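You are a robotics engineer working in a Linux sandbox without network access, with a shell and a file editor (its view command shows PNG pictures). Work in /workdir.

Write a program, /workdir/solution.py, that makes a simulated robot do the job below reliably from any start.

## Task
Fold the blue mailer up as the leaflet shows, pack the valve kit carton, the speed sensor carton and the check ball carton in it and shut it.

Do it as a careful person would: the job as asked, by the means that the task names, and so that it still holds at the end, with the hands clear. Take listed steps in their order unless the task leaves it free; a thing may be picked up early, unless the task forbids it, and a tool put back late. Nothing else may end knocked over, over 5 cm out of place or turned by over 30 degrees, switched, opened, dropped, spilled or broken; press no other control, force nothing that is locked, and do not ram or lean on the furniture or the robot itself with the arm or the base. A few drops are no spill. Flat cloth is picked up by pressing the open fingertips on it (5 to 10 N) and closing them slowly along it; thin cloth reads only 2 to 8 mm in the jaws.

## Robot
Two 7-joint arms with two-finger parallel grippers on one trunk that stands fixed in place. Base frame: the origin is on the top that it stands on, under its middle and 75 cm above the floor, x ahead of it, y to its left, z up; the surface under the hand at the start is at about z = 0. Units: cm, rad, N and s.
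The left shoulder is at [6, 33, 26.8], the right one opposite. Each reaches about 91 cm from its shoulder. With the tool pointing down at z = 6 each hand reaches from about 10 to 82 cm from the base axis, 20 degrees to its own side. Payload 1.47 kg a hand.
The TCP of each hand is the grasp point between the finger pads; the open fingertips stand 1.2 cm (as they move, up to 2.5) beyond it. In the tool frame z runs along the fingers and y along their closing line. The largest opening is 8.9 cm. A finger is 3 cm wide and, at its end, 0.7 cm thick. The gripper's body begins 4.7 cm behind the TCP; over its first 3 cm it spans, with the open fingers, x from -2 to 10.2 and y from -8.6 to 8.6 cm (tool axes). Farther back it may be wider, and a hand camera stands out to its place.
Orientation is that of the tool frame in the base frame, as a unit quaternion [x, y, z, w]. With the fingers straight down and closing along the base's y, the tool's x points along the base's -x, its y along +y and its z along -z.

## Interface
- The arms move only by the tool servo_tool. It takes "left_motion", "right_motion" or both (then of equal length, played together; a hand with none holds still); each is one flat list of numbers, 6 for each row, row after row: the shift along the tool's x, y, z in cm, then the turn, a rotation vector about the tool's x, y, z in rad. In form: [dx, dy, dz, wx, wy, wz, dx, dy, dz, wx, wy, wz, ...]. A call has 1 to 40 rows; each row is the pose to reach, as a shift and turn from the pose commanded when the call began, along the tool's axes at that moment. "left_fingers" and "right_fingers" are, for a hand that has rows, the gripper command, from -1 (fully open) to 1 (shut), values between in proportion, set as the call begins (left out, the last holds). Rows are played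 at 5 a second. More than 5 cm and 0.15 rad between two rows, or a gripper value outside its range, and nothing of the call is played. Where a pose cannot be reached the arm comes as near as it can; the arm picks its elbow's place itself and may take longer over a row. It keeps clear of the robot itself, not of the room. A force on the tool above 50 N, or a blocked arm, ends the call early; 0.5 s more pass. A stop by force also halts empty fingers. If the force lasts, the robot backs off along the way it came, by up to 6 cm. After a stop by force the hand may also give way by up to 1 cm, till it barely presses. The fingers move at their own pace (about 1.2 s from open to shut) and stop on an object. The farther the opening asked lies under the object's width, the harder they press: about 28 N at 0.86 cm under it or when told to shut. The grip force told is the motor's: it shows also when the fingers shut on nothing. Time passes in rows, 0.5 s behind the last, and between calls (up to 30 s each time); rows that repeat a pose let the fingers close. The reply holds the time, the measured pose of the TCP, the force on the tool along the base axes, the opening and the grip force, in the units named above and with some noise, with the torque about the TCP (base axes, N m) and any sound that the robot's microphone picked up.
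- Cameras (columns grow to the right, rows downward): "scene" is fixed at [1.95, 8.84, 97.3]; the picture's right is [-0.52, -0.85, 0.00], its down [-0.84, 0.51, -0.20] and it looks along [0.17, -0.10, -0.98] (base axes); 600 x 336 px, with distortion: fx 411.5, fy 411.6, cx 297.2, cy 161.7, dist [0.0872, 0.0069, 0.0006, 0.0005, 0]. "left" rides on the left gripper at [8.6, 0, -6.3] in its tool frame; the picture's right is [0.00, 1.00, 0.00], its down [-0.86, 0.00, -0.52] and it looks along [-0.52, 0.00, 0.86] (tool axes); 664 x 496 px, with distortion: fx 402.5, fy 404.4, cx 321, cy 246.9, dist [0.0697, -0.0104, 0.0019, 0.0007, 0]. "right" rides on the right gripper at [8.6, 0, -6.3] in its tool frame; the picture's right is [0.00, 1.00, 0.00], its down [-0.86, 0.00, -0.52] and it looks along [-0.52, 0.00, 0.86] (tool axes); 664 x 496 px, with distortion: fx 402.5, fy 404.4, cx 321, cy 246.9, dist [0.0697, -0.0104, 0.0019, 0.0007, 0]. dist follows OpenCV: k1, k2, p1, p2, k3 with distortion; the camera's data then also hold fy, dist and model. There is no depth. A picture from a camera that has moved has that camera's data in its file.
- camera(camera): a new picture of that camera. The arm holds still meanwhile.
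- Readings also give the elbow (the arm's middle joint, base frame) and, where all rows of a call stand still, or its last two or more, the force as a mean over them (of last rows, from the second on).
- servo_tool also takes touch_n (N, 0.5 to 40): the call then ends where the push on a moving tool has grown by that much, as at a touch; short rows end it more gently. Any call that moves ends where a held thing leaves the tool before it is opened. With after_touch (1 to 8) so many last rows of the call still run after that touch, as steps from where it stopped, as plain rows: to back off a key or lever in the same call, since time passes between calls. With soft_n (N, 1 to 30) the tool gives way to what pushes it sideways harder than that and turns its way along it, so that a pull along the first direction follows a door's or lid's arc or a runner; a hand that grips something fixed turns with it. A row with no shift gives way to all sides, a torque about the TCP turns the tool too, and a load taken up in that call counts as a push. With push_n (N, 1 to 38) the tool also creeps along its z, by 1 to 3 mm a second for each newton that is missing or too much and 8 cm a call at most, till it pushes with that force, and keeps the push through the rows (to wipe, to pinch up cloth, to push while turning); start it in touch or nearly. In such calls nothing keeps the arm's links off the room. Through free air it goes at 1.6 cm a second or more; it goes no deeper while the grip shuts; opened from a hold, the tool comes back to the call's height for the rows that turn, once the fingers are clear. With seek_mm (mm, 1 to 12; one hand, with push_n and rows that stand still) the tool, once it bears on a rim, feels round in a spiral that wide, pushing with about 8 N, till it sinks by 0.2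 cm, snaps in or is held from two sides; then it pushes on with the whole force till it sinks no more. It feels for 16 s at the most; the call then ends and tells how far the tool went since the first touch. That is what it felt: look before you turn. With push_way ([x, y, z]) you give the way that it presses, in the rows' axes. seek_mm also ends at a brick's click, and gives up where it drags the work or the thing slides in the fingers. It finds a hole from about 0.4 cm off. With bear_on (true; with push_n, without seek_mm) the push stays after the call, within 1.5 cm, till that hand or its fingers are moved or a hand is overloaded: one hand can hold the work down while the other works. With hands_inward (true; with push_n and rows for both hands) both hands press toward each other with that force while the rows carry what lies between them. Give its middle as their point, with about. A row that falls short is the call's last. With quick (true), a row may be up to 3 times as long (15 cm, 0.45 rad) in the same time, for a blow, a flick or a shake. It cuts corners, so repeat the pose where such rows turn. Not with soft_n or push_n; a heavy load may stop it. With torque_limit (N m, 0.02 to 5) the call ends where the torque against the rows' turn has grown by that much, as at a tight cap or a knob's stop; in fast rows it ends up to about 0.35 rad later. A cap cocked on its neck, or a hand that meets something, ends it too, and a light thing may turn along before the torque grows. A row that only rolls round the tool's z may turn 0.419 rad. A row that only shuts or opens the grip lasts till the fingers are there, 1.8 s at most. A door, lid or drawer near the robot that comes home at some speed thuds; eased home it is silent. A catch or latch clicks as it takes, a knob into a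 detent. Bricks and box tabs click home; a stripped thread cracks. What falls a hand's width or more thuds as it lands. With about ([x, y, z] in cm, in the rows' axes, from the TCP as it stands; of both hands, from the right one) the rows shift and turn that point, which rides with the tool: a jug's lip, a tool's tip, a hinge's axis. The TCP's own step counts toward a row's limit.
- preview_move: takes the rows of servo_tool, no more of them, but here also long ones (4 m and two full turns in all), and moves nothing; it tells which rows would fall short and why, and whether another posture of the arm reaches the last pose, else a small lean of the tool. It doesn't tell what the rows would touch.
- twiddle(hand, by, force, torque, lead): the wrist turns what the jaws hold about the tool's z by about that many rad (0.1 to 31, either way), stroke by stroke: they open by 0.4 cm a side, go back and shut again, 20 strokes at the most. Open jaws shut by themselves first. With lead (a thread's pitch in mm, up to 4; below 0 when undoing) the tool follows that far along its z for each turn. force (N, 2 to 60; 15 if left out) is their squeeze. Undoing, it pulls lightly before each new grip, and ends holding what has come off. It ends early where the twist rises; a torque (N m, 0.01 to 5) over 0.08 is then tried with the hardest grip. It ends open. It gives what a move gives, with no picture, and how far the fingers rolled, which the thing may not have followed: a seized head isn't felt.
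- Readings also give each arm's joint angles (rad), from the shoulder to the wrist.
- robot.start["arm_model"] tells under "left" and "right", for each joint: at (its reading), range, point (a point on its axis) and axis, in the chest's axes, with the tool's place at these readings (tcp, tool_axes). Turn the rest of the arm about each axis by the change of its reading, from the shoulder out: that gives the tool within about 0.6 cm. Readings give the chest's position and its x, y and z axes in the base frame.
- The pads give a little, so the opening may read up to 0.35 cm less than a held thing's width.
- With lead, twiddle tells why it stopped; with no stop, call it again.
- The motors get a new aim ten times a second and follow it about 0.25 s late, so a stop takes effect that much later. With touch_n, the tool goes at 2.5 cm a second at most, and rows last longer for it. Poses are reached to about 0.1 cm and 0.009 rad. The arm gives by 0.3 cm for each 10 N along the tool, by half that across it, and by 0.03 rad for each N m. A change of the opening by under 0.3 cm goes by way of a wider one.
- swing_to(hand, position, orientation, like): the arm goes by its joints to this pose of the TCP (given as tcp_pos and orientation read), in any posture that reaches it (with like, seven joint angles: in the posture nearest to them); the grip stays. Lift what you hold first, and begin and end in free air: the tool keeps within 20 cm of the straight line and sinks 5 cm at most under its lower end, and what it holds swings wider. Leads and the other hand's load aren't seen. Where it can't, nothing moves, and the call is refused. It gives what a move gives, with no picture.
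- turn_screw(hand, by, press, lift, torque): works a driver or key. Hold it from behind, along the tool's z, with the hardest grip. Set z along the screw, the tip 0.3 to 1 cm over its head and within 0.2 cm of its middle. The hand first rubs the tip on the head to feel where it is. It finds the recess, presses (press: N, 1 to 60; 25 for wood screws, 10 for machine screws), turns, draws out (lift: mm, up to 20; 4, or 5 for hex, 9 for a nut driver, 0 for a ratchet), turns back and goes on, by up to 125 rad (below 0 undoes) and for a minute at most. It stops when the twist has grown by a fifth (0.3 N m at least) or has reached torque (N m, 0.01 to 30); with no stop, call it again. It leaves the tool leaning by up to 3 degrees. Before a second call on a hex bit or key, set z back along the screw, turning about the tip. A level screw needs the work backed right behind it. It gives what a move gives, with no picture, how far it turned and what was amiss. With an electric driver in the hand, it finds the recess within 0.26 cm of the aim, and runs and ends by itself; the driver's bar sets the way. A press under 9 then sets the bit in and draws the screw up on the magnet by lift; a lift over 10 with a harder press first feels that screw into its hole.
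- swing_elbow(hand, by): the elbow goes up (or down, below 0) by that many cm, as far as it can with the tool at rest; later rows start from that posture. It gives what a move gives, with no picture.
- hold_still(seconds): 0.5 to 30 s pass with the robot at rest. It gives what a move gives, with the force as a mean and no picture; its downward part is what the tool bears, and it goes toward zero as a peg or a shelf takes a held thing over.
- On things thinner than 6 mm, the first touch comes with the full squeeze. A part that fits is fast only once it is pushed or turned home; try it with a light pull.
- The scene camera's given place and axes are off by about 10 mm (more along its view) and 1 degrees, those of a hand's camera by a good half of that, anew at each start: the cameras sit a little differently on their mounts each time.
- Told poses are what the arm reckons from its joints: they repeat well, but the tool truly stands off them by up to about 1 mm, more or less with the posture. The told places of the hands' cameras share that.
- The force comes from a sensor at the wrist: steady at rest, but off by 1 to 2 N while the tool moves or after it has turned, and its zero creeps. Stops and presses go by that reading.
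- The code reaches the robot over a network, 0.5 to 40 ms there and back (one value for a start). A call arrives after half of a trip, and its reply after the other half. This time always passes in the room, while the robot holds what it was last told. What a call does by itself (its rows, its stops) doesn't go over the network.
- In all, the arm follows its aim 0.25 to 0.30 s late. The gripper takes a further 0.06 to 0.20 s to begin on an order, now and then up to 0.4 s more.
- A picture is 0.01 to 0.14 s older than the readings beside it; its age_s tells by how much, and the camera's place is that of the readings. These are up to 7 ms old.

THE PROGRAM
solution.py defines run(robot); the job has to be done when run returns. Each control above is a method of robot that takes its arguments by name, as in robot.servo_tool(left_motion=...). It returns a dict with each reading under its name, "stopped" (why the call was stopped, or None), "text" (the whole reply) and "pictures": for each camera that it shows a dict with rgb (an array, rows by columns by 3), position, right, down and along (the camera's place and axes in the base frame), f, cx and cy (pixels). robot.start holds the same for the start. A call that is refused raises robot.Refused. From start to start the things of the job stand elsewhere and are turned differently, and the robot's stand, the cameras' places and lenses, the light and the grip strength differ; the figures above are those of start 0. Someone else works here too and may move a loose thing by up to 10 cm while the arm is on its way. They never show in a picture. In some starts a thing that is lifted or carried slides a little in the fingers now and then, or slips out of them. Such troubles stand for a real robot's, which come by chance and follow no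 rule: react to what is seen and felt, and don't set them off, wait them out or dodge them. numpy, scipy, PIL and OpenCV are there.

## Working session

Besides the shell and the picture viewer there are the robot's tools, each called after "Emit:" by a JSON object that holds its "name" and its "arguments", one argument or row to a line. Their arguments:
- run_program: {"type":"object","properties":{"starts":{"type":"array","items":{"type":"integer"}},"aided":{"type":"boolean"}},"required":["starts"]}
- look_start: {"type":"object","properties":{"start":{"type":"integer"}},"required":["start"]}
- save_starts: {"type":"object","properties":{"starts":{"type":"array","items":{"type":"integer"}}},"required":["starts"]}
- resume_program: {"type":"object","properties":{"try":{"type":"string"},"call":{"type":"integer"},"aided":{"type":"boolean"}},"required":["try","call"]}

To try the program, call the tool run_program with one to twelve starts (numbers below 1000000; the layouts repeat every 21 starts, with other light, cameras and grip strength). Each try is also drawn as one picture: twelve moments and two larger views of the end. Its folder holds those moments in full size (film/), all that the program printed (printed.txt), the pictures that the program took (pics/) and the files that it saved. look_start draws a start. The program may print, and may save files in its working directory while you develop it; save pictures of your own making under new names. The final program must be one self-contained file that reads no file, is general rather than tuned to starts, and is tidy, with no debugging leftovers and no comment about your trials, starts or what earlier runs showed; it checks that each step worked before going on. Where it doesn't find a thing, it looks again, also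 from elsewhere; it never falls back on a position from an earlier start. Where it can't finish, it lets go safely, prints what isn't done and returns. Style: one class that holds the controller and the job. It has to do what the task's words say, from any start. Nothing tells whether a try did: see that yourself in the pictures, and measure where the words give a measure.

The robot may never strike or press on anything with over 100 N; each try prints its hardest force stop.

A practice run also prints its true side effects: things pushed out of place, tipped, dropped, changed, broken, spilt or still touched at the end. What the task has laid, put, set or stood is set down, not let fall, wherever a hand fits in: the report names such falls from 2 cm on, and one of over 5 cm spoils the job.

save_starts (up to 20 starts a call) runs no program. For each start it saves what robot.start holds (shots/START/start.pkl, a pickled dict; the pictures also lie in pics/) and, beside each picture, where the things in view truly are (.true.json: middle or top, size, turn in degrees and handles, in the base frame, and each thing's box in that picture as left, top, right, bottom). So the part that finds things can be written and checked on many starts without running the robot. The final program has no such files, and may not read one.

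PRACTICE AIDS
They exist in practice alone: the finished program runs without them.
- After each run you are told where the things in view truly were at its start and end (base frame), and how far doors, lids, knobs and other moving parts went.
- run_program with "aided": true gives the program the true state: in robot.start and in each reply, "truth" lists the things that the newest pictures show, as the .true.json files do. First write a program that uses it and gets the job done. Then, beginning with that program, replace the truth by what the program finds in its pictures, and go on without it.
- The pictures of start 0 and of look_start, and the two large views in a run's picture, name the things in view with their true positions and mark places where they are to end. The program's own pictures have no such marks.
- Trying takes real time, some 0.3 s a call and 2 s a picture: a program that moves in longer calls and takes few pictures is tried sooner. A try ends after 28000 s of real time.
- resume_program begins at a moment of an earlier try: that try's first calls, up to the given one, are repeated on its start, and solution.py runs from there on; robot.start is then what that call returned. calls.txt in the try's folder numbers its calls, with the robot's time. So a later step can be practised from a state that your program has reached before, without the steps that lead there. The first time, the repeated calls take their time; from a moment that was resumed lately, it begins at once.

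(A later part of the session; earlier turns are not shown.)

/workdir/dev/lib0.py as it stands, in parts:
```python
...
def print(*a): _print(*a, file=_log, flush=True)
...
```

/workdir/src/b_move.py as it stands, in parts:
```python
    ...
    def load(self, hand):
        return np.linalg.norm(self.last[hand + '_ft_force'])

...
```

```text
truly, at the start (base frame, cm): blue mailer middle [11.0, -15.5, 0.2], turned -77.0 degrees; valve kit carton middle [27.2, 9.6, 0.9], turned 36.0 degrees; blue mailer inside top [11.4, -15.4, 0.3], turned -77.0 degrees; speed sensor carton middle [8.5, -52.0, 0.9], turned 0.0 degrees; check ball carton middle [20.6, -44.4, 0.8], turned 4.0 degrees; leaflet middle [50.5, -11.0, 13.3], turned -94.0 degrees; blue mailer tuck flap middle [35.3, -10.0, 0.2], turned to 0.0 degrees (shut 90.0, open 0.0); blue mailer lid middle [27.5, -11.8, 0.2], turned to 0.0 degrees (shut 90.0, open 0.0); blue mailer left lid wing middle [25.2, -1.5, 0.2], turned to 0.0 degrees (shut 90.0, open 0.0); blue mailer right lid wing middle [29.8, -22.1, 0.2], turned to 0.0 degrees (shut 90.0, open 0.0); blue mailer back wall middle [19.3, -13.6, 0.2], turned to -0.0 degrees (shut 90.0, open 0.0); blue mailer left back ear middle [16.7, -2.6, 0.2], turned to -0.0 degrees (shut 90.0, open 0.0); blue mailer right back ear middle [21.7, -24.8, 0.2], turned to -0.0 degrees (shut 90.0, open 0.0); blue mailer left outer wall middle [8.2, -3.3, 0.2], turned to 0.0 degrees (shut 90.0, open 0.0)
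truly, at the end (base frame, cm): blue mailer left wall top middle [24.8, 9.7, 6.5], turned to 81.1 degrees (shut 90.0, open 0.0); blue mailer left lid wing middle [24.9, 8.7, 3.9], turned to 94.2 degrees (shut 90.0, open 0.0); blue mailer lid middle [24.7, 0.6, 6.2], turned to 91.3 degrees (shut 90.0, open 0.0); blue mailer left inner wall middle [24.8, 9.3, 3.5], turned to 98.1 degrees (shut 90.0, open 0.0); blue mailer left front ear middle [21.8, 9.7, 3.2], turned to 89.5 degrees (shut 90.0, open 0.0); blue mailer left outer wall middle [24.9, 10.0, 3.3], turned to 89.6 degrees (shut 90.0, open 0.0); blue mailer right wall top middle [24.4, -8.4, 6.5], turned to 80.5 degrees (shut 90.0, open 0.0); blue mailer front wall middle [19.2, 0.8, 3.3], turned to 89.1 degrees (shut 90.0, open 0.0); blue mailer tuck flap middle [19.5, 0.8, 3.2], turned to 88.3 degrees (shut 90.0, open 0.0); blue mailer right outer wall middle [24.4, -8.7, 3.3], turned to 89.6 degrees (shut 90.0, open 0.0); blue mailer right lid wing middle [24.6, -7.3, 3.9], turned to 96.6 degrees (shut 90.0, open 0.0); blue mailer right inner wall middle [24.4, -8.0, 3.5], turned to 98.8 degrees (shut 90.0, open 0.0); blue mailer back wall middle [30.0, 0.5, 3.3], turned to 91.2 degrees (shut 90.0, open 0.0); blue mailer right front ear middle [21.4, -8.3, 3.2], turned to 89.5 degrees (shut 90.0, open 0.0); leaflet middle [50.5, -11.0, 13.3], turned -94.0 degrees
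truly, parts that move: blue mailer tuck flap turns from 90 (shut) to 0 (open) degrees: 0 at the start, 0 to 112.2 on the way, 88.3 at the end; blue mailer lid turns from 90 (shut) to 0 (open) degrees: 0 at the start, -0.7 to 91.3 on the way, 91.3 at the end; blue mailer left lid wing turns from 90 (shut) to 0 (open) degrees: 0 at the start, -0.1 to 172 on the way, 94.2 at the end; blue mailer right lid wing turns from 90 (shut) to 0 (open) degrees: 0 at the start, 0 to 172 on the way, 96.6 at the end; blue mailer back wall turns from 90 (shut) to 0 (open) degrees: -0 at the start, -0 to 147.9 on the way, 91.2 at the end; blue mailer left back ear turns from 90 (shut) to 0 (open) degrees: -0 at the start, -28.2 to 147.9 on the way, 89.5 at the end; blue mailer right back ear turns from 90 (shut) to 0 (open) degrees: -0 at the start, -28.2 to 147 on the way, 89.5 at the end; blue mailer left outer wall turns from 90 (shut) to 0 (open) degrees: 0 at the start, -0.1 to 90.4 on the way, 89.6 at the end

start 118: the program ran to its end; ended at 788 s after 386 calls; force stops 0; side effects: none; picture: runs/095_start118/film.png
truly, at the start (base frame, cm): blue mailer middle [9.0, 16.9, 0.2], turned -82.0 degrees; valve kit carton middle [25.6, 42.0, 0.9], turned -56.0 degrees; blue mailer inside top [9.4, 17.0, 0.3], turned -82.0 degrees; speed sensor carton middle [27.3, -4.1, 0.9], turned -45.0 degrees; check ball carton middle [16.3, -12.9, 0.8], turned 162.0 degrees; leaflet middle [49.5, 19.2, 13.3], turned -89.0 degrees; blue mailer left lid wing middle [24.3, 29.8, 0.2], turned to 0.0 degrees (shut 90.0, open 0.0); blue mailer right lid wing middle [27.3, 9.0, 0.2], turned to 0.0 degrees (shut 90.0, open 0.0); blue mailer tuck flap middle [33.7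, 20.6, 0.2], turned to 0.0 degrees (shut 90.0, open 0.0); blue mailer lid middle [25.8, 19.4, 0.2], turned to 0.0 degrees (shut 90.0, open 0.0); blue mailer left back ear middle [15.7, 29.4, 0.2], turned to -0.0 degrees (shut 90.0, open 0.0); blue mailer right back ear middle [19.0, 6.9, 0.2], turned to -0.0 degrees (shut 90.0, open 0.0)
truly, at the end (base frame, cm): blue mailer left wall top middle [24.9, 9.6, 6.5], turned to 81.0 degrees (shut 90.0, open 0.0); blue mailer left lid wing middle [25.0, 8.6, 3.9], turned to 94.2 degrees (shut 90.0, open 0.0); blue mailer lid middle [24.8, 0.5, 6.2], turned to 91.3 degrees (shut 90.0, open 0.0); blue mailer left inner wall middle [24.9, 9.2, 3.5], turned to 98.3 degrees (shut 90.0, open 0.0); blue mailer left front ear middle [21.8, 9.6, 3.2], turned to 89.5 degrees (shut 90.0, open 0.0); blue mailer left outer wall middle [24.9, 9.9, 3.3], turned to 89.6 degrees (shut 90.0, open 0.0); blue mailer right wall top middle [24.7, -8.5, 6.5], turned to 81.6 degrees (shut 90.0, open 0.0); blue mailer front wall middle [19.3, 0.6, 3.3], turned to 89.1 degrees (shut 90.0, open 0.0); blue mailer tuck flap middle [19.6, 0.6, 3.2], turned to 88.3 degrees (shut 90.0, open 0.0); blue mailer right outer wall middle [24.7, -8.8, 3.3], turned to 89.6 degrees (shut 90.0, open 0.0); blue mailer right lid wing middle [24.8, -7.4, 3.9], turned to 96.5 degrees (shut 90.0, open 0.0); blue mailer right inner wall middle [24.7, -8.1, 3.5], turned to 97.7 degrees (shut 90.0, open 0.0); blue mailer back wall middle [30.1, 0.5, 3.3], turned to 91.2 degrees (shut 90.0, open 0.0); blue mailer right front ear middle [21.6, -8.4, 3.2], turned to 89.5 degrees (shut 90.0, open 0.0); leaflet middle [49.5, 19.2, 13.3], turned -89.0 degrees
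truly, parts that move: blue mailer left lid wing turns from 90 (shut) to 0 (open) degrees: 0 at the start, 0 to 172 on the way, 94.2 at the end; blue mailer right lid wing turns from 90 (shut) to 0 (open) degrees: 0 at the start, 0 to 172 on the way, 96.5 at the end; blue mailer tuck flap turns from 90 (shut) to 0 (open) degrees: 0 at the start, 0 to 114.5 on the way, 88.3 at the end; blue mailer lid turns from 90 (shut) to 0 (open) degrees: 0 at the start, -0.9 to 91.3 on the way, 91.3 at the end; blue mailer left back ear turns from 90 (shut) to 0 (open) degrees: -0 at the start, -29.5 to 147.6 on the way, 89.5 at the end; blue mailer right back ear turns from 90 (shut) to 0 (open) degrees: -0 at the start, -29.5 to 146.3 on the way, 89.5 at the end; blue mailer left outer wall turns from 90 (shut) to 0 (open) degrees: 0 at the start, 0 to 90.4 on the way, 89.6 at the end; blue mailer back wall turns from 90 (shut) to 0 (open) degrees: -0 at the start, -0 to 148.2 on the way, 91.2 at the end

start 119: the program ran to its end; ended at 886 s after 448 calls; force stops 0; side effects: none; picture: runs/095_start119/film.png
truly, at the start (base frame, cm): blue mailer middle [10.9, 14.5, 0.2], turned -86.0 degrees; blue mailer inside top [11.3, 14.6, 0.3], turned -86.0 degrees; speed sensor carton middle [26.2, -4.8, 0.9], turned -10.0 degrees; check ball carton middle [4.3, -13.4, 0.8], turned 77.0 degrees; leaflet middle [51.4, 9.3, 13.3], turned -92.0 degrees; blue mailer tuck flap middle [35.8, 16.4, 0.2], turned to 0.0 degrees (shut 90.0, open 0.0); blue mailer right lid wing middle [28.6, 5.3, 0.2], turned to 0.0 degrees (shut 90.0, open 0.0); blue mailer lid middle [27.8, 15.8, 0.2], turned to 0.0 degrees (shut 90.0, open 0.0); blue mailer right back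 ear middle [20.1, 3.8, 0.2], turned to -0.0 degrees (shut 90.0, open 0.0); blue mailer left lid wing middle [27.0, 26.3, 0.2], turned to 0.0 degrees (shut 90.0, open 0.0); blue mailer back wall middle [19.4, 15.2, 0.2], turned to -0.0 degrees (shut 90.0, open 0.0); blue mailer left back ear middle [18.4, 26.5, 0.2], turned to -0.0 degrees (shut 90.0, open 0.0); blue mailer right wall top middle [12.1, -1.4, 0.2], turned to -0.0 degrees (shut 90.0, open 0.0); blue mailer right outer wall middle [11.8, 2.1, 0.2], turned to 0.0 degrees (shut 90.0, open 0.0); blue mailer right inner wall middle [12.3, -4.8, 0.2], turned to -0.0 degrees (shut 90.0, open 0.0); blue mailer left inner wall middle [9.4, 33.9, 0.2], turned to -0.0 degrees (shut 90.0, open 0.0)
truly, at the end (base frame, cm): blue mailer middle [24.6, 0.4, 0.2], turned -91.0 degrees; blue mailer left wall top middle [24.7, 9.4, 6.5], turned to 80.9 degrees (shut 90.0, open 0.0); blue mailer left lid wing middle [24.8, 8.4, 3.9], turned to 93.4 degrees (shut 90.0, open 0.0); blue mailer lid middle [24.7, 0.4, 6.2], turned to 91.3 degrees (shut 90.0, open 0.0); blue mailer left inner wall middle [24.7, 9.0, 3.5], turned to 98.3 degrees (shut 90.0, open 0.0); blue mailer left front ear middle [21.7, 9.4, 3.2], turned to 89.5 degrees (shut 90.0, open 0.0); blue mailer left outer wall middle [24.7, 9.7, 3.3], turned to 89.6 degrees (shut 90.0, open 0.0); blue mailer right wall top middle [24.5, -8.6, 6.5], turned to 81.4 degrees (shut 90.0, open 0.0); blue mailer front wall middle [19.2, 0.4, 3.3], turned to 89.1 degrees (shut 90.0, open 0.0); blue mailer tuck flap middle [19.5, 0.4, 3.2], turned to 88.3 degrees (shut 90.0, open 0.0); blue mailer right outer wall middle [24.5, -9.0, 3.3], turned to 89.6 degrees (shut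 90.0, open 0.0); blue mailer right lid wing middle [24.6, -7.5, 3.9], turned to 97.2 degrees (shut 90.0, open 0.0); blue mailer right inner wall middle [24.5, -8.3, 3.5], turned to 97.9 degrees (shut 90.0, open 0.0); blue mailer back wall middle [30.0, 0.3, 3.3], turned to 91.2 degrees (shut 90.0, open 0.0); blue mailer right front ear middle [21.5, -8.6, 3.2], turned to 89.5 degrees (shut 90.0, open 0.0); leaflet middle [51.4, 9.3, 13.3], turned -92.0 degrees
truly, parts that move: blue mailer tuck flap turns from 90 (shut) to 0 (open) degrees: 0 at the start, 0 to 113.8 on the way, 88.3 at the end; blue mailer right lid wing turns from 90 (shut) to 0 (open) degrees: 0 at the start, 0 to 172 on the way, 97.2 at the end; blue mailer lid turns from 90 (shut) to 0 (open) degrees: 0 at the start, -0.9 to 91.3 on the way, 91.3 at the end; blue mailer right back ear turns from 90 (shut) to 0 (open) degrees: -0 at the start, -29.7 to 148.3 on the way, 89.5 at the end; blue mailer left lid wing turns from 90 (shut) to 0 (open) degrees: 0 at the start, 0 to 172 on the way, 93.4 at the end; blue mailer back wall turns from 90 (shut) to 0 (open) degrees: -0 at the start, -0 to 148.4 on the way, 91.2 at the end; blue mailer left back ear turns from 90 (shut) to 0 (open) degrees: -0 at the start, -29.7 to 147 on the way, 89.5 at the end; blue mailer right wall top turns from 90 (shut) to 0 (open) degrees: -0 at the start, -0.5 to 93.5 on the way, 81.4 at the end

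start 120: the program ran to its end; ended at 927 s after 456 calls; force stops 0; side effects: none; picture: runs/095_start120/film.png
truly, at the start (base frame, cm): blue mailer middle [6.6, 15.3, 0.2], turned -90.0 degrees; valve kit carton middle [18.7, 43.6, 0.9], turned 101.0 degrees; blue mailer inside top [7.0, 15.3, 0.3], turned -90.0 degrees; speed sensor carton middle [18.8, -8.7, 0.9], turned -86.0 degrees; check ball carton middle [0.1, -13.3, 0.8], turned -142.0 degrees; leaflet middle [50.5, 18.1, 13.3], turned -86.0 degrees; blue mailer tuck flap middle [31.6, 15.5, 0.2], turned to 0.0 degrees (shut 90.0, open 0.0); blue mailer lid middle [23.5, 15.4, 0.2], turned to 0.0 degrees (shut 90.0, open 0.0); blue mailer right back ear middle [15.1, 4.0, 0.2], turned to -0.0 degrees (shut 90.0, open 0.0); blue mailer left lid wing middle [23.5, 25.9, 0.2], turned to 0.0 degrees (shut 90.0, open 0.0); blue mailer back wall middle [15.2, 15.3, 0.2], turned to -0.0 degrees (shut 90.0, open 0.0)
truly, at the end (base frame, cm): blue mailer left wall top middle [24.7, 9.6, 6.5], turned to 81.2 degrees (shut 90.0, open 0.0); blue mailer left lid wing middle [24.8, 8.7, 3.9], turned to 94.1 degrees (shut 90.0, open 0.0); blue mailer lid middle [24.6, 0.6, 6.2], turned to 91.3 degrees (shut 90.0, open 0.0); blue mailer left inner wall middle [24.7, 9.3, 3.5], turned to 98.1 degrees (shut 90.0, open 0.0); blue mailer left outer wall middle [24.8, 10.0, 3.3], turned to 89.6 degrees (shut 90.0, open 0.0); blue mailer right wall top middle [24.4, -8.4, 6.5], turned to 81.7 degrees (shut 90.0, open 0.0); blue mailer front wall middle [19.1, 0.7, 3.3], turned to 89.1 degrees (shut 90.0, open 0.0); blue mailer tuck flap middle [19.4, 0.7, 3.2], turned to 88.3 degrees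 (shut 90.0, open 0.0); blue mailer right outer wall middle [24.4, -8.7, 3.3], turned to 89.6 degrees (shut 90.0, open 0.0); blue mailer right lid wing middle [24.5, -7.3, 3.9], turned to 96.4 degrees (shut 90.0, open 0.0); blue mailer right inner wall middle [24.4, -8.0, 3.5], turned to 97.6 degrees (shut 90.0, open 0.0); blue mailer back wall middle [29.9, 0.5, 3.3], turned to 91.2 degrees (shut 90.0, open 0.0); blue mailer right front ear middle [21.3, -8.3, 3.2], turned to 89.5 degrees (shut 90.0, open 0.0); leaflet middle [50.5, 18.1, 13.3], turned -86.0 degrees
truly, parts that move: blue mailer tuck flap turns from 90 (shut) to 0 (open) degrees: 0 at the start, -0.1 to 99.9 on the way, 88.3 at the end; blue mailer lid turns from 90 (shut) to 0 (open) degrees: 0 at the start, -0.5 to 91.3 on the way, 91.3 at the end; blue mailer right back ear turns from 90 (shut) to 0 (open) degrees: -0 at the start, -27.5 to 148.4 on the way, 89.5 at the end; blue mailer left lid wing turns from 90 (shut) to 0 (open) degrees: 0 at the start, 0 to 172 on the way, 94.1 at the end; blue mailer back wall turns from 90 (shut) to 0 (open) degrees: -0 at the start, -0 to 147.5 on the way, 91.2 at the end; blue mailer left inner wall turns from 90 (shut) to 0 (open) degrees: -0 at the start, -0 to 109.7 on the way, 98.1 at the end; blue mailer left outer wall turns from 90 (shut) to 0 (open) degrees: 0 at the start, 0 to 90.4 on the way, 89.6 at the end; blue mailer right inner wall turns from 90 (shut) to 0 (open) degrees: -0 at the start, -0 to 109.9 on the way, 97.6 at the end

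start 121: the program ran to its end; ended at 755 s after 374 calls; force stops 0; side effects: none; picture: runs/095_start121/film.png
truly, at the start (base frame, cm): blue mailer middle [14.8, 8.8, 0.2], turned -89.0 degrees; valve kit carton middle [27.3, 35.5, 0.9], turned -65.0 degrees; blue mailer inside top [15.2, 8.8, 0.3], turned -89.0 degrees; speed sensor carton middle [24.7, -26.9, 0.9], turned 114.0 degrees; check ball carton middle [26.3, -39.0, 0.8], turned 81.0 degrees; leaflet middle [52.4, 11.2, 13.3], turned -92.0 degrees; blue mailer tuck flap middle [39.8, 9.4, 0.2], turned to 0.0 degrees (shut 90.0, open 0.0); blue mailer left lid wing middle [31.5, 19.8, 0.2], turned to 0.0 degrees (shut 90.0, open 0.0); blue mailer lid middle [31.8, 9.2, 0.2], turned to 0.0 degrees (shut 90.0, open 0.0); blue mailer left back ear middle [22.9, 20.4, 0.2], turned to -0.0 degrees (shut 90.0, open 0.0); blue mailer back wall middle [23.4, 9.0, 0.2], turned to -0.0 degrees (shut 90.0, open 0.0); blue mailer right lid wing middle [32.0, -1.3, 0.2], turned to 0.0 degrees (shut 90.0, open 0.0); blue mailer left outer wall middle [14.5, 21.3, 0.2], turned to 0.0 degrees (shut 90.0, open 0.0); blue mailer left wall top middle [14.4, 24.8, 0.2], turned to -0.0 degrees (shut 90.0, open 0.0); blue mailer right back ear middle [23.5, -2.4, 0.2], turned to -0.0 degrees (shut 90.0, open 0.0); blue mailer left inner wall middle [14.3, 28.2, 0.2], turned to -0.0 degrees (shut 90.0, open 0.0)
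truly, at the end (base frame, cm): blue mailer middle [24.7, 0.5, 0.2], turned -91.0 degrees; blue mailer left wall top middle [24.8, 9.5, 6.5], turned to 81.1 degrees (shut 90.0, open 0.0); blue mailer left lid wing middle [24.9, 8.6, 3.9], turned to 93.5 degrees (shut 90.0, open 0.0); blue mailer lid middle [24.7, 0.5, 6.2], turned to 91.3 degrees (shut 90.0, open 0.0); blue mailer left inner wall middle [24.8, 9.2, 3.5], turned to 98.1 degrees (shut 90.0, open 0.0); blue mailer left outer wall middle [24.8, 9.9, 3.3], turned to 89.6 degrees (shut 90.0, open 0.0); blue mailer right wall top middle [24.6, -8.5, 6.5], turned to 81.6 degrees (shut 90.0, open 0.0); blue mailer front wall middle [19.3, 0.6, 3.3], turned to 89.1 degrees (shut 90.0, open 0.0); blue mailer tuck flap middle [19.6, 0.6, 3.2], turned to 88.3 degrees (shut 90.0, open 0.0); blue mailer right outer wall middle [24.6, -8.8, 3.3], turned to 89.6 degrees (shut 90.0, open 0.0); blue mailer right lid wing middle [24.7, -7.5, 3.9], turned to 95.2 degrees (shut 90.0, open 0.0); blue mailer right inner wall middle [24.6, -8.1, 3.5], turned to 97.7 degrees (shut 90.0, open 0.0); blue mailer back wall middle [30.1, 0.4, 3.3], turned to 91.2 degrees (shut 90.0, open 0.0); blue mailer right front ear middle [21.5, -8.5, 3.2], turned to 89.5 degrees (shut 90.0, open 0.0); leaflet middle [52.4, 11.2, 13.3], turned -92.0 degrees
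truly, parts that move: blue mailer tuck flap turns from 90 (shut) to 0 (open) degrees: 0 at the start, 0 to 116 on the way, 88.3 at the end; blue mailer left lid wing turns from 90 (shut) to 0 (open) degrees: 0 at the start, 0 to 172 on the way, 93.5 at the end; blue mailer lid turns from 90 (shut) to 0 (open) degrees: 0 at the start, -1.1 to 91.3 on the way, 91.3 at the end; blue mailer left back ear turns from 90 (shut) to 0 (open) degrees: -0 at the start, -29.9 to 144.2 on the way, 89.5 at the end; blue mailer back wall turns from 90 (shut) to 0 (open) degrees: -0 at the start, -0 to 148.4 on the way, 91.2 at the end; blue mailer right lid wing turns from 90 (shut) to 0 (open) degrees: 0 at the start, -0.1 to 172 on the way, 95.2 at the end; blue mailer left outer wall turns from 90 (shut) to 0 (open) degrees: 0 at the start, 0 to 90.4 on the way, 89.6 at the end; blue mailer left wall top turns from 90 (shut) to 0 (open) degrees: -0 at the start, -0 to 92.2 on the way, 81.1 at the end

start 122: the program ran to its end; ended at 1047 s after 525 calls; force stops 0; side effects: none; picture: runs/095_start122/film.png
truly, at the start (base frame, cm): blue mailer middle [9.8, 15.1, 0.2], turned -91.0 degrees; valve kit carton middle [23.8, 34.3, 0.9], turned 75.0 degrees; blue mailer inside top [10.2, 15.1, 0.3], turned -91.0 degrees; speed sensor carton middle [31.3, -5.6, 0.9], turned -39.0 degrees; check ball carton middle [7.4, -19.0, 0.8], turned -4.0 degrees; leaflet middle [50.4, 18.6, 13.3], turned -90.0 degrees; blue mailer tuck flap middle [34.7, 14.7, 0.2], turned to 0.0 degrees (shut 90.0, open 0.0); blue mailer right lid wing middle [26.6, 4.3, 0.2], turned to 0.0 degrees (shut 90.0, open 0.0); blue mailer lid middle [26.7, 14.8, 0.2], turned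 to 0.0 degrees (shut 90.0, open 0.0); blue mailer left lid wing middle [26.9, 25.3, 0.2], turned to 0.0 degrees (shut 90.0, open 0.0); blue mailer right back ear middle [18.0, 3.6, 0.2], turned to -0.0 degrees (shut 90.0, open 0.0); blue mailer back wall middle [18.4, 14.9, 0.2], turned to -0.0 degrees (shut 90.0, open 0.0); blue mailer left back ear middle [18.4, 26.3, 0.2], turned to -0.0 degrees (shut 90.0, open 0.0); blue mailer right outer wall middle [9.6, 2.6, 0.2], turned to 0.0 degrees (shut 90.0, open 0.0); blue mailer right wall top middle [9.5, -0.9, 0.2], turned to -0.0 degrees (shut 90.0, open 0.0); blue mailer right inner wall middle [9.5, -4.3, 0.2], turned to -0.0 degrees (shut 90.0, open 0.0)
truly, at the end (base frame, cm): blue mailer left wall top middle [25.3, 9.5, 6.5], turned to 81.3 degrees (shut 90.0, open 0.0); blue mailer left lid wing middle [25.4, 8.5, 3.9], turned to 94.7 degrees (shut 90.0, open 0.0); blue mailer lid middle [25.0, 0.5, 6.2], turned to 91.3 degrees (shut 90.0, open 0.0); blue mailer left inner wall middle [25.3, 9.2, 3.5], turned to 98.0 degrees (shut 90.0, open 0.0); blue mailer left front ear middle [22.2, 9.6, 3.2], turned to 89.5 degrees (shut 90.0, open 0.0); blue mailer left outer wall middle [25.3, 9.9, 3.3], turned to 89.6 degrees (shut 90.0, open 0.0); blue mailer right wall top middle [24.7, -8.5, 6.5], turned to 82.0 degrees (shut 90.0, open 0.0); blue mailer front wall middle [19.5, 0.7, 3.3], turned to 89.1 degrees (shut 90.0, open 0.0); blue mailer tuck flap middle [19.8, 0.7, 3.2], turned to 88.3 degrees (shut 90.0, open 0.0); blue mailer right outer wall middle [24.7, -8.8, 3.3], turned to 89.6 degrees (shut 90.0, open 0.0); blue mailer right lid wing middle [24.8, -7.4, 3.9], turned to 96.8 degrees (shut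 90.0, open 0.0); blue mailer right inner wall middle [24.7, -8.1, 3.5], turned to 97.3 degrees (shut 90.0, open 0.0); blue mailer back wall middle [30.3, 0.3, 3.3], turned to 91.2 degrees (shut 90.0, open 0.0); blue mailer right front ear middle [21.6, -8.4, 3.2], turned to 89.5 degrees (shut 90.0, open 0.0); leaflet middle [50.4, 18.6, 13.3], turned -90.0 degrees
truly, parts that move: blue mailer tuck flap turns from 90 (shut) to 0 (open) degrees: 0 at the start, 0 to 115 on the way, 88.3 at the end; blue mailer right lid wing turns from 90 (shut) to 0 (open) degrees: 0 at the start, 0 to 172 on the way, 96.8 at the end; blue mailer lid turns from 90 (shut) to 0 (open) degrees: 0 at the start, -0.9 to 91.3 on the way, 91.3 at the end; blue mailer left lid wing turns from 90 (shut) to 0 (open) degrees: 0 at the start, 0 to 172 on the way, 94.7 at the end; blue mailer right back ear turns from 90 (shut) to 0 (open) degrees: -0 at the start, -30 to 147.6 on the way, 89.5 at the end; blue mailer back wall turns from 90 (shut) to 0 (open) degrees: -0 at the start, -0 to 148.5 on the way, 91.2 at the end; blue mailer left back ear turns from 90 (shut) to 0 (open) degrees: -0 at the start, -30 to 147.5 on the way, 89.5 at the end; blue mailer right outer wall turns from 90 (shut) to 0 (open) degrees: 0 at the start, -0.1 to 90.4 on the way, 89.6 at the end
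```

```bash
cd /workdir; dev/s 095 150 4; grep -n "cartons\|thud\|LEFT\|left the tool" runs/095_start113/log.txt | cut -c1-200 | head -40
```

```text
## runs/095_start111  14 shut the lid call 360 t 754.0 21:10:27 | end 788.5 21:11:08
## runs/095_start112  14 shut the lid call 373 t 786.3 21:11:04 | end 845.1 21:12:13
## runs/095_start113  11 pack the speed sensor carton call 387 t 845.9 21:11 | end 897.6 21:12:26
!!!!! RuntimeError('the speed sensor carton is not to be found') 
!!!!! RuntimeError('the speed sensor carton is not to be found') 
!!!!! RuntimeError('the speed sensor carton is not to be found') 
## runs/095_start114  14 shut the lid call 357 t 731.3 21:10:30 | end 765.1 21:11:11
## runs/095_start115  14 shut the lid call 359 t 737.9 21:10:48 | end 770.7 21:11:24
* 195 locate FAILED [61 30] [29.03  5.03  0.06] err [ 0.05 -0.32] front 87/88, back 85/84?, lid -0?, flap 5?, Lfe 88/92?, Lbe 88?, Rfe 80/89, Rbe 73/8
## runs/095_start116  14 shut the lid call 382 t 776.3 21:11:04 | end 808.3 21:11:39
## runs/095_start117  14 shut the lid call 360 t 749.2 21:10:57 | end 781.2 21:11:33
## runs/095_start118  14 shut the lid call 359 t 753.9 21:10:45 | end 788.1 21:11:23
## runs/095_start119  14 shut the lid call 421 t 852.9 21:11:49 | end 886.5 21:12:28
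* 214 locate FAILED [66 50] [29.    4.86 -0.98] err [ 0.03 -0.34] front 87/88, back 85/84?, lid -1?, flap 5?, Lfe 88/92?, Lbe 88?, Rfe 79, Rbe 74?, Ro
## runs/095_start120  14 shut the lid call 431 t 894.9 21:12:32 | end 927.3 21:13:06
## runs/095_start121  14 shut the lid call 349 t 722.2 21:10:10 | end 754.7 21:10:54
## runs/095_start122  14 shut the lid call 498 t 1012.1 21:14:00 | end 1046.5 21:14:38
10:* 9 cartons valve [25.28  7.87] 22 m0.03 e0.1 z0.9 check [ 28.23 -38.53] 70 m0.04 e0.2 z0.8 speed [ 18.43 -43.08] 104 m0.03 e0.1 z0.9
14:* 12 cartons valve [25.31  7.8 ] 22 m0.02 e0.2 z0.9
23:* 21 cartons valve [33.2  33.47] 89 m0.01 e0.1 z0.9
50:* 43 cartons valve [33.15 33.44] 91 m0.05 e0.1 z0.9
76:  59 take_flap:1085<attempt:1562 r [15.48 -2.98  2.16] F [0. 1. 0.] g 8.5   stopped in row 3 (right hand): the held thing left the tool; the commanded pose is now the measured one
199:  137 lift:257<fold_back_wall:1192 r [  0.01 -20.65   1.71] F [ 1. -1.  0.] g 7.84   stopped in row 3 (right hand): the held thing left the tool; the commanded pose is now the measured one
282:  218 tuck_side:1305<fold_first_side:1355 r [-0.09 -7.39  4.03] F [-1.  0. -0.] g 4.3   stopped in row 3 (right hand): the held thing left the tool; the commanded pose is now the measured one
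312:  247 tuck_side:1305<fold_second_side:1376 l [0.12 7.29 4.14] F [2. 4. 1.] g 4.2   stopped in row 3 (left hand): the held thing left the tool; the commanded pose is now the measured one
334:* 268 cartons valve [33.11 33.5 ] 90 m0.02 e0.0 z0.9
338:  272 transport:837<put_in:939 l [ 5.82 27.5   2.92] F [-0. -1. -1.] g 3.01   stopped in row 23 (left hand): the held thing left the tool; the commanded pose is now the measured one
343:* 277 cartons valve [31.77 28.31] 165 m0.05 e0.2 z0.9
345:* 279 cartons valve [31.68 28.26] 165 m0.03 e0.1 z0.9
367:* 300 cartons check [ 28.14 -38.76] 72 m0.03 e0.1 z0.8 speed [ 18.48 -43.12] 104 m0.02 e0.1 z0.9
376:* 309 cartons
378:* 311 cartons
380:* 313 cartons
382:* 315 cartons
384:* 317 cartons
387:* 320 cartons
390:* 323 cartons
393:* 326 cartons
396:* 329 cartons valve [25.51  4.97] 181 m0.14 e0.1 z1.2
399:* 332 cartons
419:* 351 cartons
421:* 353 cartons
423:* 355 cartons
425:* 357 cartons
428:* 360 cartons
431:* 363 cartons valve [25.62  5.2 ] -0 m0.05 e0.2 z1.2
434:* 366 cartons
437:* 369 cartons valve [25.5   4.95] 2 m0.16 e0.2 z1.2
440:* 372 cartons
460:* 391 cartons
462:* 393 cartons
464:* 395 cartons
466:* 397 cartons
469:* 400 cartons
472:* 403 cartons
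475:* 406 cartons
478:* 409 cartons valve [25.54  4.94] 181 m0.15 e0.2 z1.2
```

```bash
cd /workdir && dev/g 095 113 298 312 200; ls runs/095_start113/pics | tr '\n' ' ' | cut -c1-1500
```

```text
 298 travel:279 l [ 4.91 29.99 23.68] F [-1 -3 -2] g 0.0 J[-0.2 -0.9 0.2 2.6 0.2 1.4 1.5] 
 299 travel:279 r [ -6.93 -43.21 12.05] F [-0 -0 -1] g 6.44 J[-0.5 -0.9 -0.4 2.9 -0.1 1.3 0.7] 
* 300 cartons check [ 28.14 -38.76] 72 m0.03 e0.1 z0.8 speed [ 18.48 -43.12] 104 m0.02 e0.1 z0.9
 301 pick:820 r [ -6.91 -43.24 4.2 ] F [-0 -0 -1] g 6.44 
 302 pick:821 r [ -6.9 -43.27 1.04] F [0 0 0] g 6.44 
 303 grip:249 r [ -6.93 -43.16 0.65] F [0 0 0] g 3.81 
 304 transport:837 r [ 9.49 -33.57 2.59] F [-3 -8 26] g 3.88 ERR 1.0/1 J[ 0.39 -0.18 -0.28 2.83 -0.59 0.61 -0.95] 
 305 lift:257 r [ 9.54 -33.51 2.56] F [-0 -0 2] g 3.88 STOP2 TOUCH
 306 grip:249 r [ 9.54 -33.5 2.62] F [ 0 -0 0] g 4.38 
 307 lift:257 r [ 9.51 -33.52 5.07] F [-0 0 0] g 4.38 
 308 lift:257 r [ 9.61 -33.51 14.12] F [ 0 -0 1] g 4.38 
* 309 cartons
 310 travel:279 r [ 9.23 -33.58 11.76] F [0 0 1] g 6.37 J[-0.1 -0.5 0 2.8 0.2 0.9 1.3] 
* 311 cartons
 312 pick:809 r [ 9.18 -37.62 15.78] F [-0 -0 0] g 6.37 
000_left.json 000_left.png 000_right.json 000_right.png 000_scene.json 000_scene.png 007_left.json 007_left.png 008_right.json 008_right.png 010_left.json 010_left.png 011_right.json 011_right.png 016_left.json 016_left.png 028_left.json 028_left.png 031_left.json 031_left.png 032_right.json 032_right.png 048_left.json 048_left.png 049_right.json 049_right.png 052_left.json 052_left.png 053_right.json 053_right.png 055_left.json 055_left.png 056_right.json 056_right.png 060_left.json 060_left.png 082_right.json 082_right.png 092_right.json 092_right.png 102_right.json 102_right.png 104_right.json 104_right.png 114_right.json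 114_right.png 122_left.json 122_left.png 133_left.json 133_left.png 142_left.json 142_left.png 157_left.json 157_left.png 171_left.json 171_left.png 177_right.json 177_right.png 183_left.json 183_left.png 189_left.json 189_left.png 194_left.json 194_left.png 200_left.json 200_left.png 206_right.json 206_right.png 212_right.json 212_right.png 217_right.json 217_right.png 224_scene.json 224_scene.png 226_scene.json 226_scene.png 228_scene.json 228_scene.png 231_right.json 231_right.png 236_scene.json 236_scene.png 240_left.json 240_left.png 242_scene.json 242_scene.png 244_scene.json 244_scene.png 245_right.json 245_right.png 249_scene.json 249_scene.png 251_scene.json 251_scene.png 252_left.json 252_left.png 253_right.json 253_right.png 282_left.json 282_left.png 305_right.json 305_right.png 312_left.json 312_left.png 321_left.json 321_left.png 323_left.js
```

```bash
cd /workdir && ls runs/095_start113/pics/*.png | sed 's/.*pics.//' | tr '\n' ' ' | cut -c900-2000; python3 - <<'EOF'
import json,glob
for n in (300,309,311,313,315):
    t=json.load(open('/workdir/runs/095_start113/t%03d.json'%n))['truth']
    print(n,[(x['name'][:6],x['centre'],x.get('size'),x['yaw']) for x in t if 'carton' in x['name']])
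EOF
```

```text
eft.png 373_right.png 375_left.png 376_right.png 378_left.png 379_right.png 391_left.png 392_right.png 400_right.png 402_right.png 404_right.png 406_left.png 408_left.png 409_right.png 411_left.png 412_right.png 414_left.png 415_right.png 417_left.png 418_right.png 420_left.png 421_right.png 433_left.png 434_right.png 441_right.png 444_right.png 446_right.png 448_left.png 450_left.png 451_right.png 453_left.png 454_right.png 456_left.png 457_right.png 459_left.png 460_right.png 462_left.png 463_right.png 
300 [('valve ', [25.5, 5.1, 1.2], [7.2, 3.6, 1.7], -180.0), ('speed ', [18.5, -43.2, 0.9], [6.6, 3.8, 1.8], 104.0), ('check ', [28.2, -38.7, 0.8], [4.8, 3.4, 1.6], -108.0)]
309 [('valve ', [25.5, 5.1, 1.2], [7.2, 3.6, 1.7], -180.0), ('speed ', [34.8, -33.6, 1.9], [6.6, 3.8, 1.8], -90.0), ('check ', [31.9, -29.8, 0.8], [4.8, 3.4, 1.6], -60.0)]
311 [('valve ', [25.5, 5.1, 1.2], [7.2, 3.6, 1.7], -180.0), ('speed ', [34.8, -33.6, 1.9], [6.6, 3.8, 1.8], -90.0), ('check ', [31.9, -29.8, 0.8], [4.8, 3.4, 1.6], -60.0)]
313 [('valve ', [25.5, 5.1, 1.2], [7.2, 3.6, 1.7], -180.0), ('speed ', [34.8, -33.6, 1.9], [6.6, 3.8, 1.8], -90.0), ('check ', [31.9, -29.8, 0.8], [4.8, 3.4, 1.6], -60.0)]
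315 [('valve ', [25.5, 5.1, 1.2], [7.2, 3.6, 1.7], -180.0), ('speed ', [34.8, -33.6, 1.9], [6.6, 3.8, 1.8], -90.0), ('check ', [31.9, -29.8, 0.8], [4.8, 3.4, 1.6], -60.0)]
```

```bash
cd /workdir && ls runs/095_start113/pics/*.png | sed 's/.*pics.//; s/.png//' | tr '\n' ' ' | cut -c500-720; cat dev/off.py | head -60
```

```text
1_left 323_left 334_left 340_left 346_right 355_right 357_right 359_right 361_right 363_left 366_left 367_right 369_left 370_right 372_left 373_right 375_left 376_right 378_left 379_right 391_left 392_right 400_right 402_
import sys, json, pickle, numpy as np
from PIL import Image
sys.path.insert(0,'/workdir/tmp')
import os
src=''.join(open('/workdir/src/'+f).read() for f in sorted(os.listdir('/workdir/src')) if f.endswith('.py'))
exec(compile(src,'sol','exec'))
class Fake:
    def __init__(s): s.start={h+k:v for h in SIDE for k,v in (('_tcp_pos',[0,0,0]),('_orientation',[0,1,0,0]))}
    def camera(s,camera): return {'pictures':{camera:s.next}}
def load(j,run,name):
    d=json.load(open(f'/workdir/runs/{run}/pics/{name}.json'))
    d={k:(np.array(v) if isinstance(v,list) and k!='dist' else v) for k,v in d.items()}
    d['rgb']=np.array(Image.open(f'/workdir/runs/{run}/pics/{name}.png').convert('RGB'))
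    if 'f' not in d: d['f']=d['fx']
    j.robot.next=d
    return j.picture(name.split('_')[1])
def show(j): print({k:round(float(v),1) for k,v in j.state.items() if v and 'camera' not in k})
```

```bash
cd /workdir && python3 - <<'EOF'
from PIL import Image
ims=[Image.open('/workdir/runs/095_start113/pics/%s_right.png'%n) for n in ('346','355','359','361')]
W=Image.new('RGB',(1328,992))
for k,i in enumerate(ims): W.paste(i,((k%2)*664,(k//2)*496))
W.save('tmp/v.png')
EOF
```

```text
(no output)
```

View /workdir/tmp/v.png

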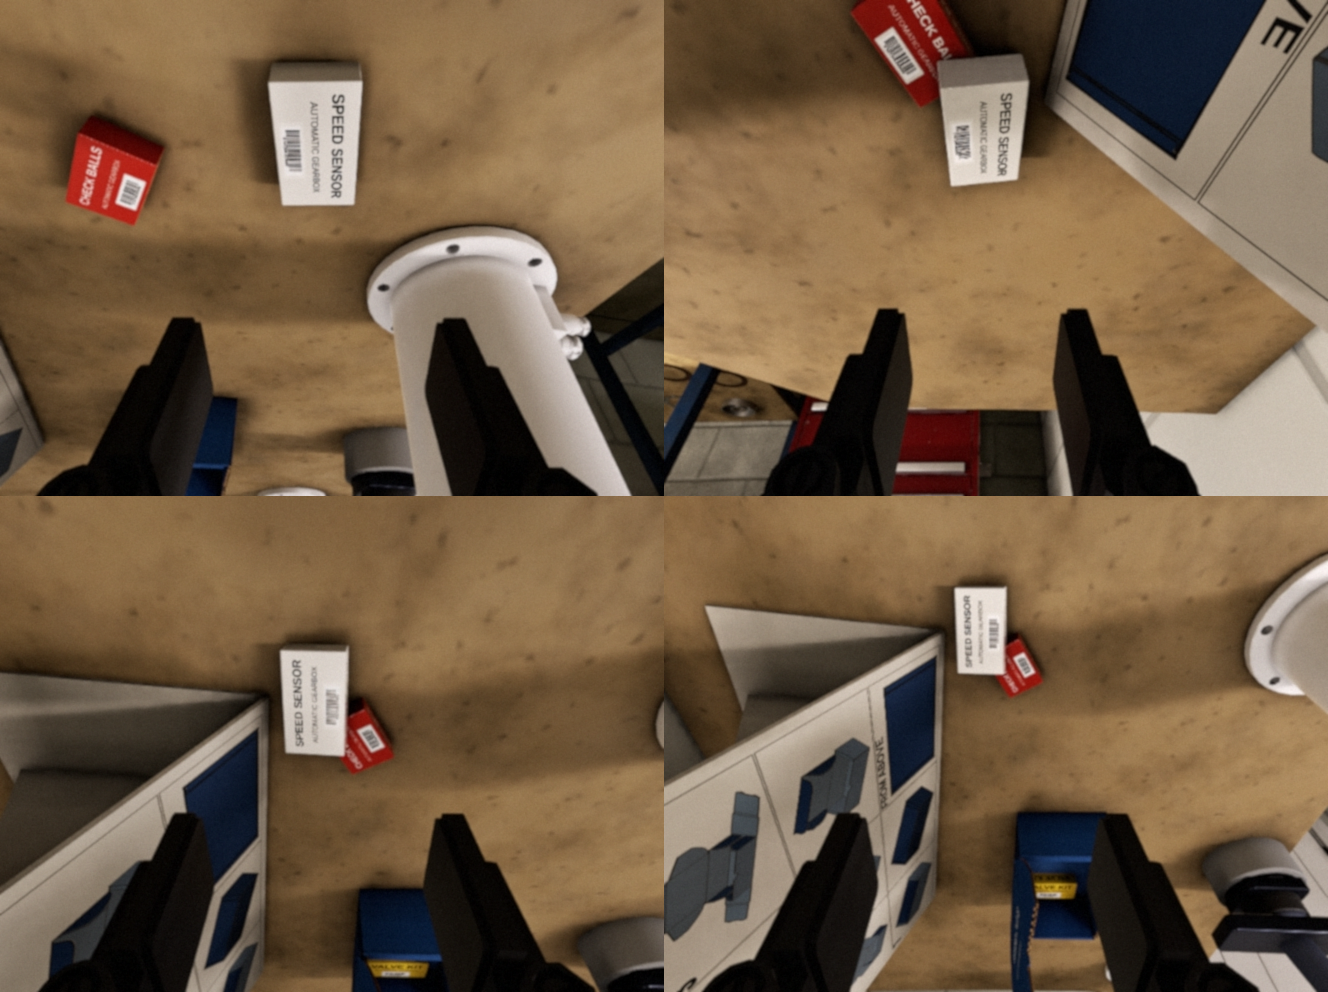

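```bash
cd /workdir && for s in 111 112 113 114 115 116 117 118 119 120 121 122; do echo "## $s: $(grep '^=====' runs/095_start$s/log.txt | awk '{for(i=1;i<=NF;i++) if($i=="call") {printf "%s:%d ", $2, $(i+1)-p; p=$(i+1)}}')"; grep -h "ERR [1-9]\|out of reach\|50 N\|overload" runs/095_start$s/log.txt | sed -E 's/<[^ ]*//; s/\. +/ /g; s/ +/ /g' | cut -c1-170 | head -5; done; echo; for s in 111 112 113 114 115 116 117 118 119 120 121 122; do dev/c 095 $s 8 200 | grep "^\*" | tail -1 | cut -c1-175; done
```

```text
## 111: 0:0 1:10 2:46 3:17 4:34 5:11 6:14 7:19 8:21 9:49 10:36 11:23 12:21 13:13 14:46 
## 112: 0:0 1:10 2:47 3:17 4:34 5:11 6:14 7:19 8:21 9:49 10:36 11:33 12:22 13:14 14:46 
## 113: 0:0 1:9 2:34 3:17 4:34 5:11 6:33 7:19 8:21 9:49 10:36 11:33 11:51 11:40 
 304 transport:837 r [ 9.49 -33.57 2.59] F [-3 -8 26.] g 3.88 ERR 1.0/1 J[ 0.39 -0.18 -0.28 2.83 -0.59 0.61 -0.95] 
## 114: 0:0 1:10 2:46 3:17 4:34 5:11 6:9 7:19 8:21 9:49 10:36 11:23 12:22 13:14 14:46 
## 115: 0:0 1:10 2:34 3:17 4:34 5:11 6:14 7:19 8:21 9:48 10:36 11:23 12:22 13:24 14:46 
## 116: 0:0 1:10 2:62 3:17 4:34 5:11 6:9 7:19 8:21 9:49 10:35 11:23 12:21 13:25 14:46 
## 117: 0:0 1:9 2:34 3:17 4:34 5:11 6:14 7:19 8:21 9:49 10:36 11:23 12:33 13:14 14:46 
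## 118: 0:0 1:10 2:45 3:17 4:34 5:11 6:14 7:19 8:21 9:49 10:37 11:21 12:22 13:13 14:46 
## 119: 0:0 1:10 2:58 3:17 4:34 5:11 6:9 7:19 8:21 9:48 10:35 11:34 12:66 13:13 14:46 
## 120: 0:0 1:10 2:46 3:17 4:34 5:11 6:14 7:19 8:21 9:49 10:36 11:44 12:71 13:13 14:46 
## 121: 0:0 1:10 2:35 3:17 4:34 5:11 6:14 7:19 8:21 9:49 10:36 11:21 12:21 13:15 14:46 
## 122: 0:0 1:10 2:45 3:17 4:34 5:11 6:14 7:19 8:21 9:49 10:36 11:33 12:22 13:141 14:46 

* 207 locate OK [116 15] [29.09 4.95 -0.1] err [0.12 0.05] front 88/88, back 86/85?, lid -3?, flap 5?, Lfe 88/91?, Lbe 88/91?, Rfe 80, Rbe 74?, Router 88/87, Rstrip 5/6?, Rinn
* 208 locate OK [113 18] [29.07 5.16 0.24] err [0.1 0.04] front 87/87, back 84/84?, lid -3/0?, flap 5?, Lfe 88/91?, Lbe 87/91?, Rfe 80/89, Rbe 74/89?, Router 86/85, Rstrip 7/7
* 213 locate OK [96 19] [29.02 5.13 -0.22] err [0.1 -0.02] front 87/87, back 85/85?, lid 9?, flap 5?, Lfe 88/92?, Lbe 88/92?, Rfe 81/89, Rbe 72?, Rwing 0/8?, Router 87/87, Rst
* 202 locate OK [108 27] [29.08 5.09 0.01] err [0.05 -0.06] front 87/88, back 79/85?, lid -1?, flap 5?, Lfe 90/92, Lbe 88/92?, Rfe 82, Rbe 73, Router 87/86, Rstrip 6/6, Rinner
* 195 locate FAILED [61 30] [29.03 5.03 0.06] err [0.05 -0.32] front 87/88, back 85/84?, lid -0?, flap 5?, Lfe 88/92?, Lbe 88?, Rfe 80/89, Rbe 73/89?, Router 88/86, Rstrip 6/6
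* 218 locate OK [105 23] [29.1 5.45 0.42] err [0.1 0.05] front 87/88, back 87/84?, lid -1?, flap 5?, Lfe 89/92, Lbe 87/92?, Rfe 83, Rbe 74?, Router 86/86, Rstrip 6/6?, Rinner 
* 194 locate OK [93 15] [29.12 5.27 -0.07] err [0.02 0.05] front 87/87, back 85/82?, lid -2?, flap 5?, Lfe 88/91?, Lbe 88?, Rfe 82/89, Rbe 73?, Router 86/86, Rstrip 6/6?, Rinn
* 206 locate OK [111 15] [29.1 5.31 0.02] err [0.17 0.03] front 87/87, back 85/84?, lid -2?, flap 5?, Lfe 88/92?, Lbe 87?, Rfe 81, Rbe 73?, Router 86/86, Rstrip 6/6, Rinner 6/
* 214 locate FAILED [66 50] [29 4.86 -0.98] err [0.03 -0.34] front 87/88, back 85/84?, lid -1?, flap 5?, Lfe 88/92?, Lbe 88?, Rfe 79, Rbe 74?, Router 88/86, Rstrip 6/6, Rinner
* 207 locate OK [116 15] [29.23 5.47 0.78] err [0.13 0.07] front 86/86, back 84/84?, lid -3?, flap 5?, Lfe 88/91?, Lbe 88/91?, Rfe 82, Rbe 74?, Router 85/85, Rstrip 6/7?, Rinn
* 196 locate OK [103 20] [29.09 5.37 -0.08] err [0.09 0.07] front 86/86, back 85/83?, lid -2?, flap 5?, Lfe 88/91?, Lbe 88/91?, Rfe 80, Rbe 74?, Router 85/85, Rstrip 6/7?, Rin
* 206 locate OK [104 22] [29.08 5.23 -0.21] err [0.08 0] front 87/88, back 85/84?, lid -2?, flap 5?, Lfe 89/91?, Lbe 88/91, Rfe 78, Rbe 74?, Router 87/86, Rstrip 6/6?, Rinner 
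```

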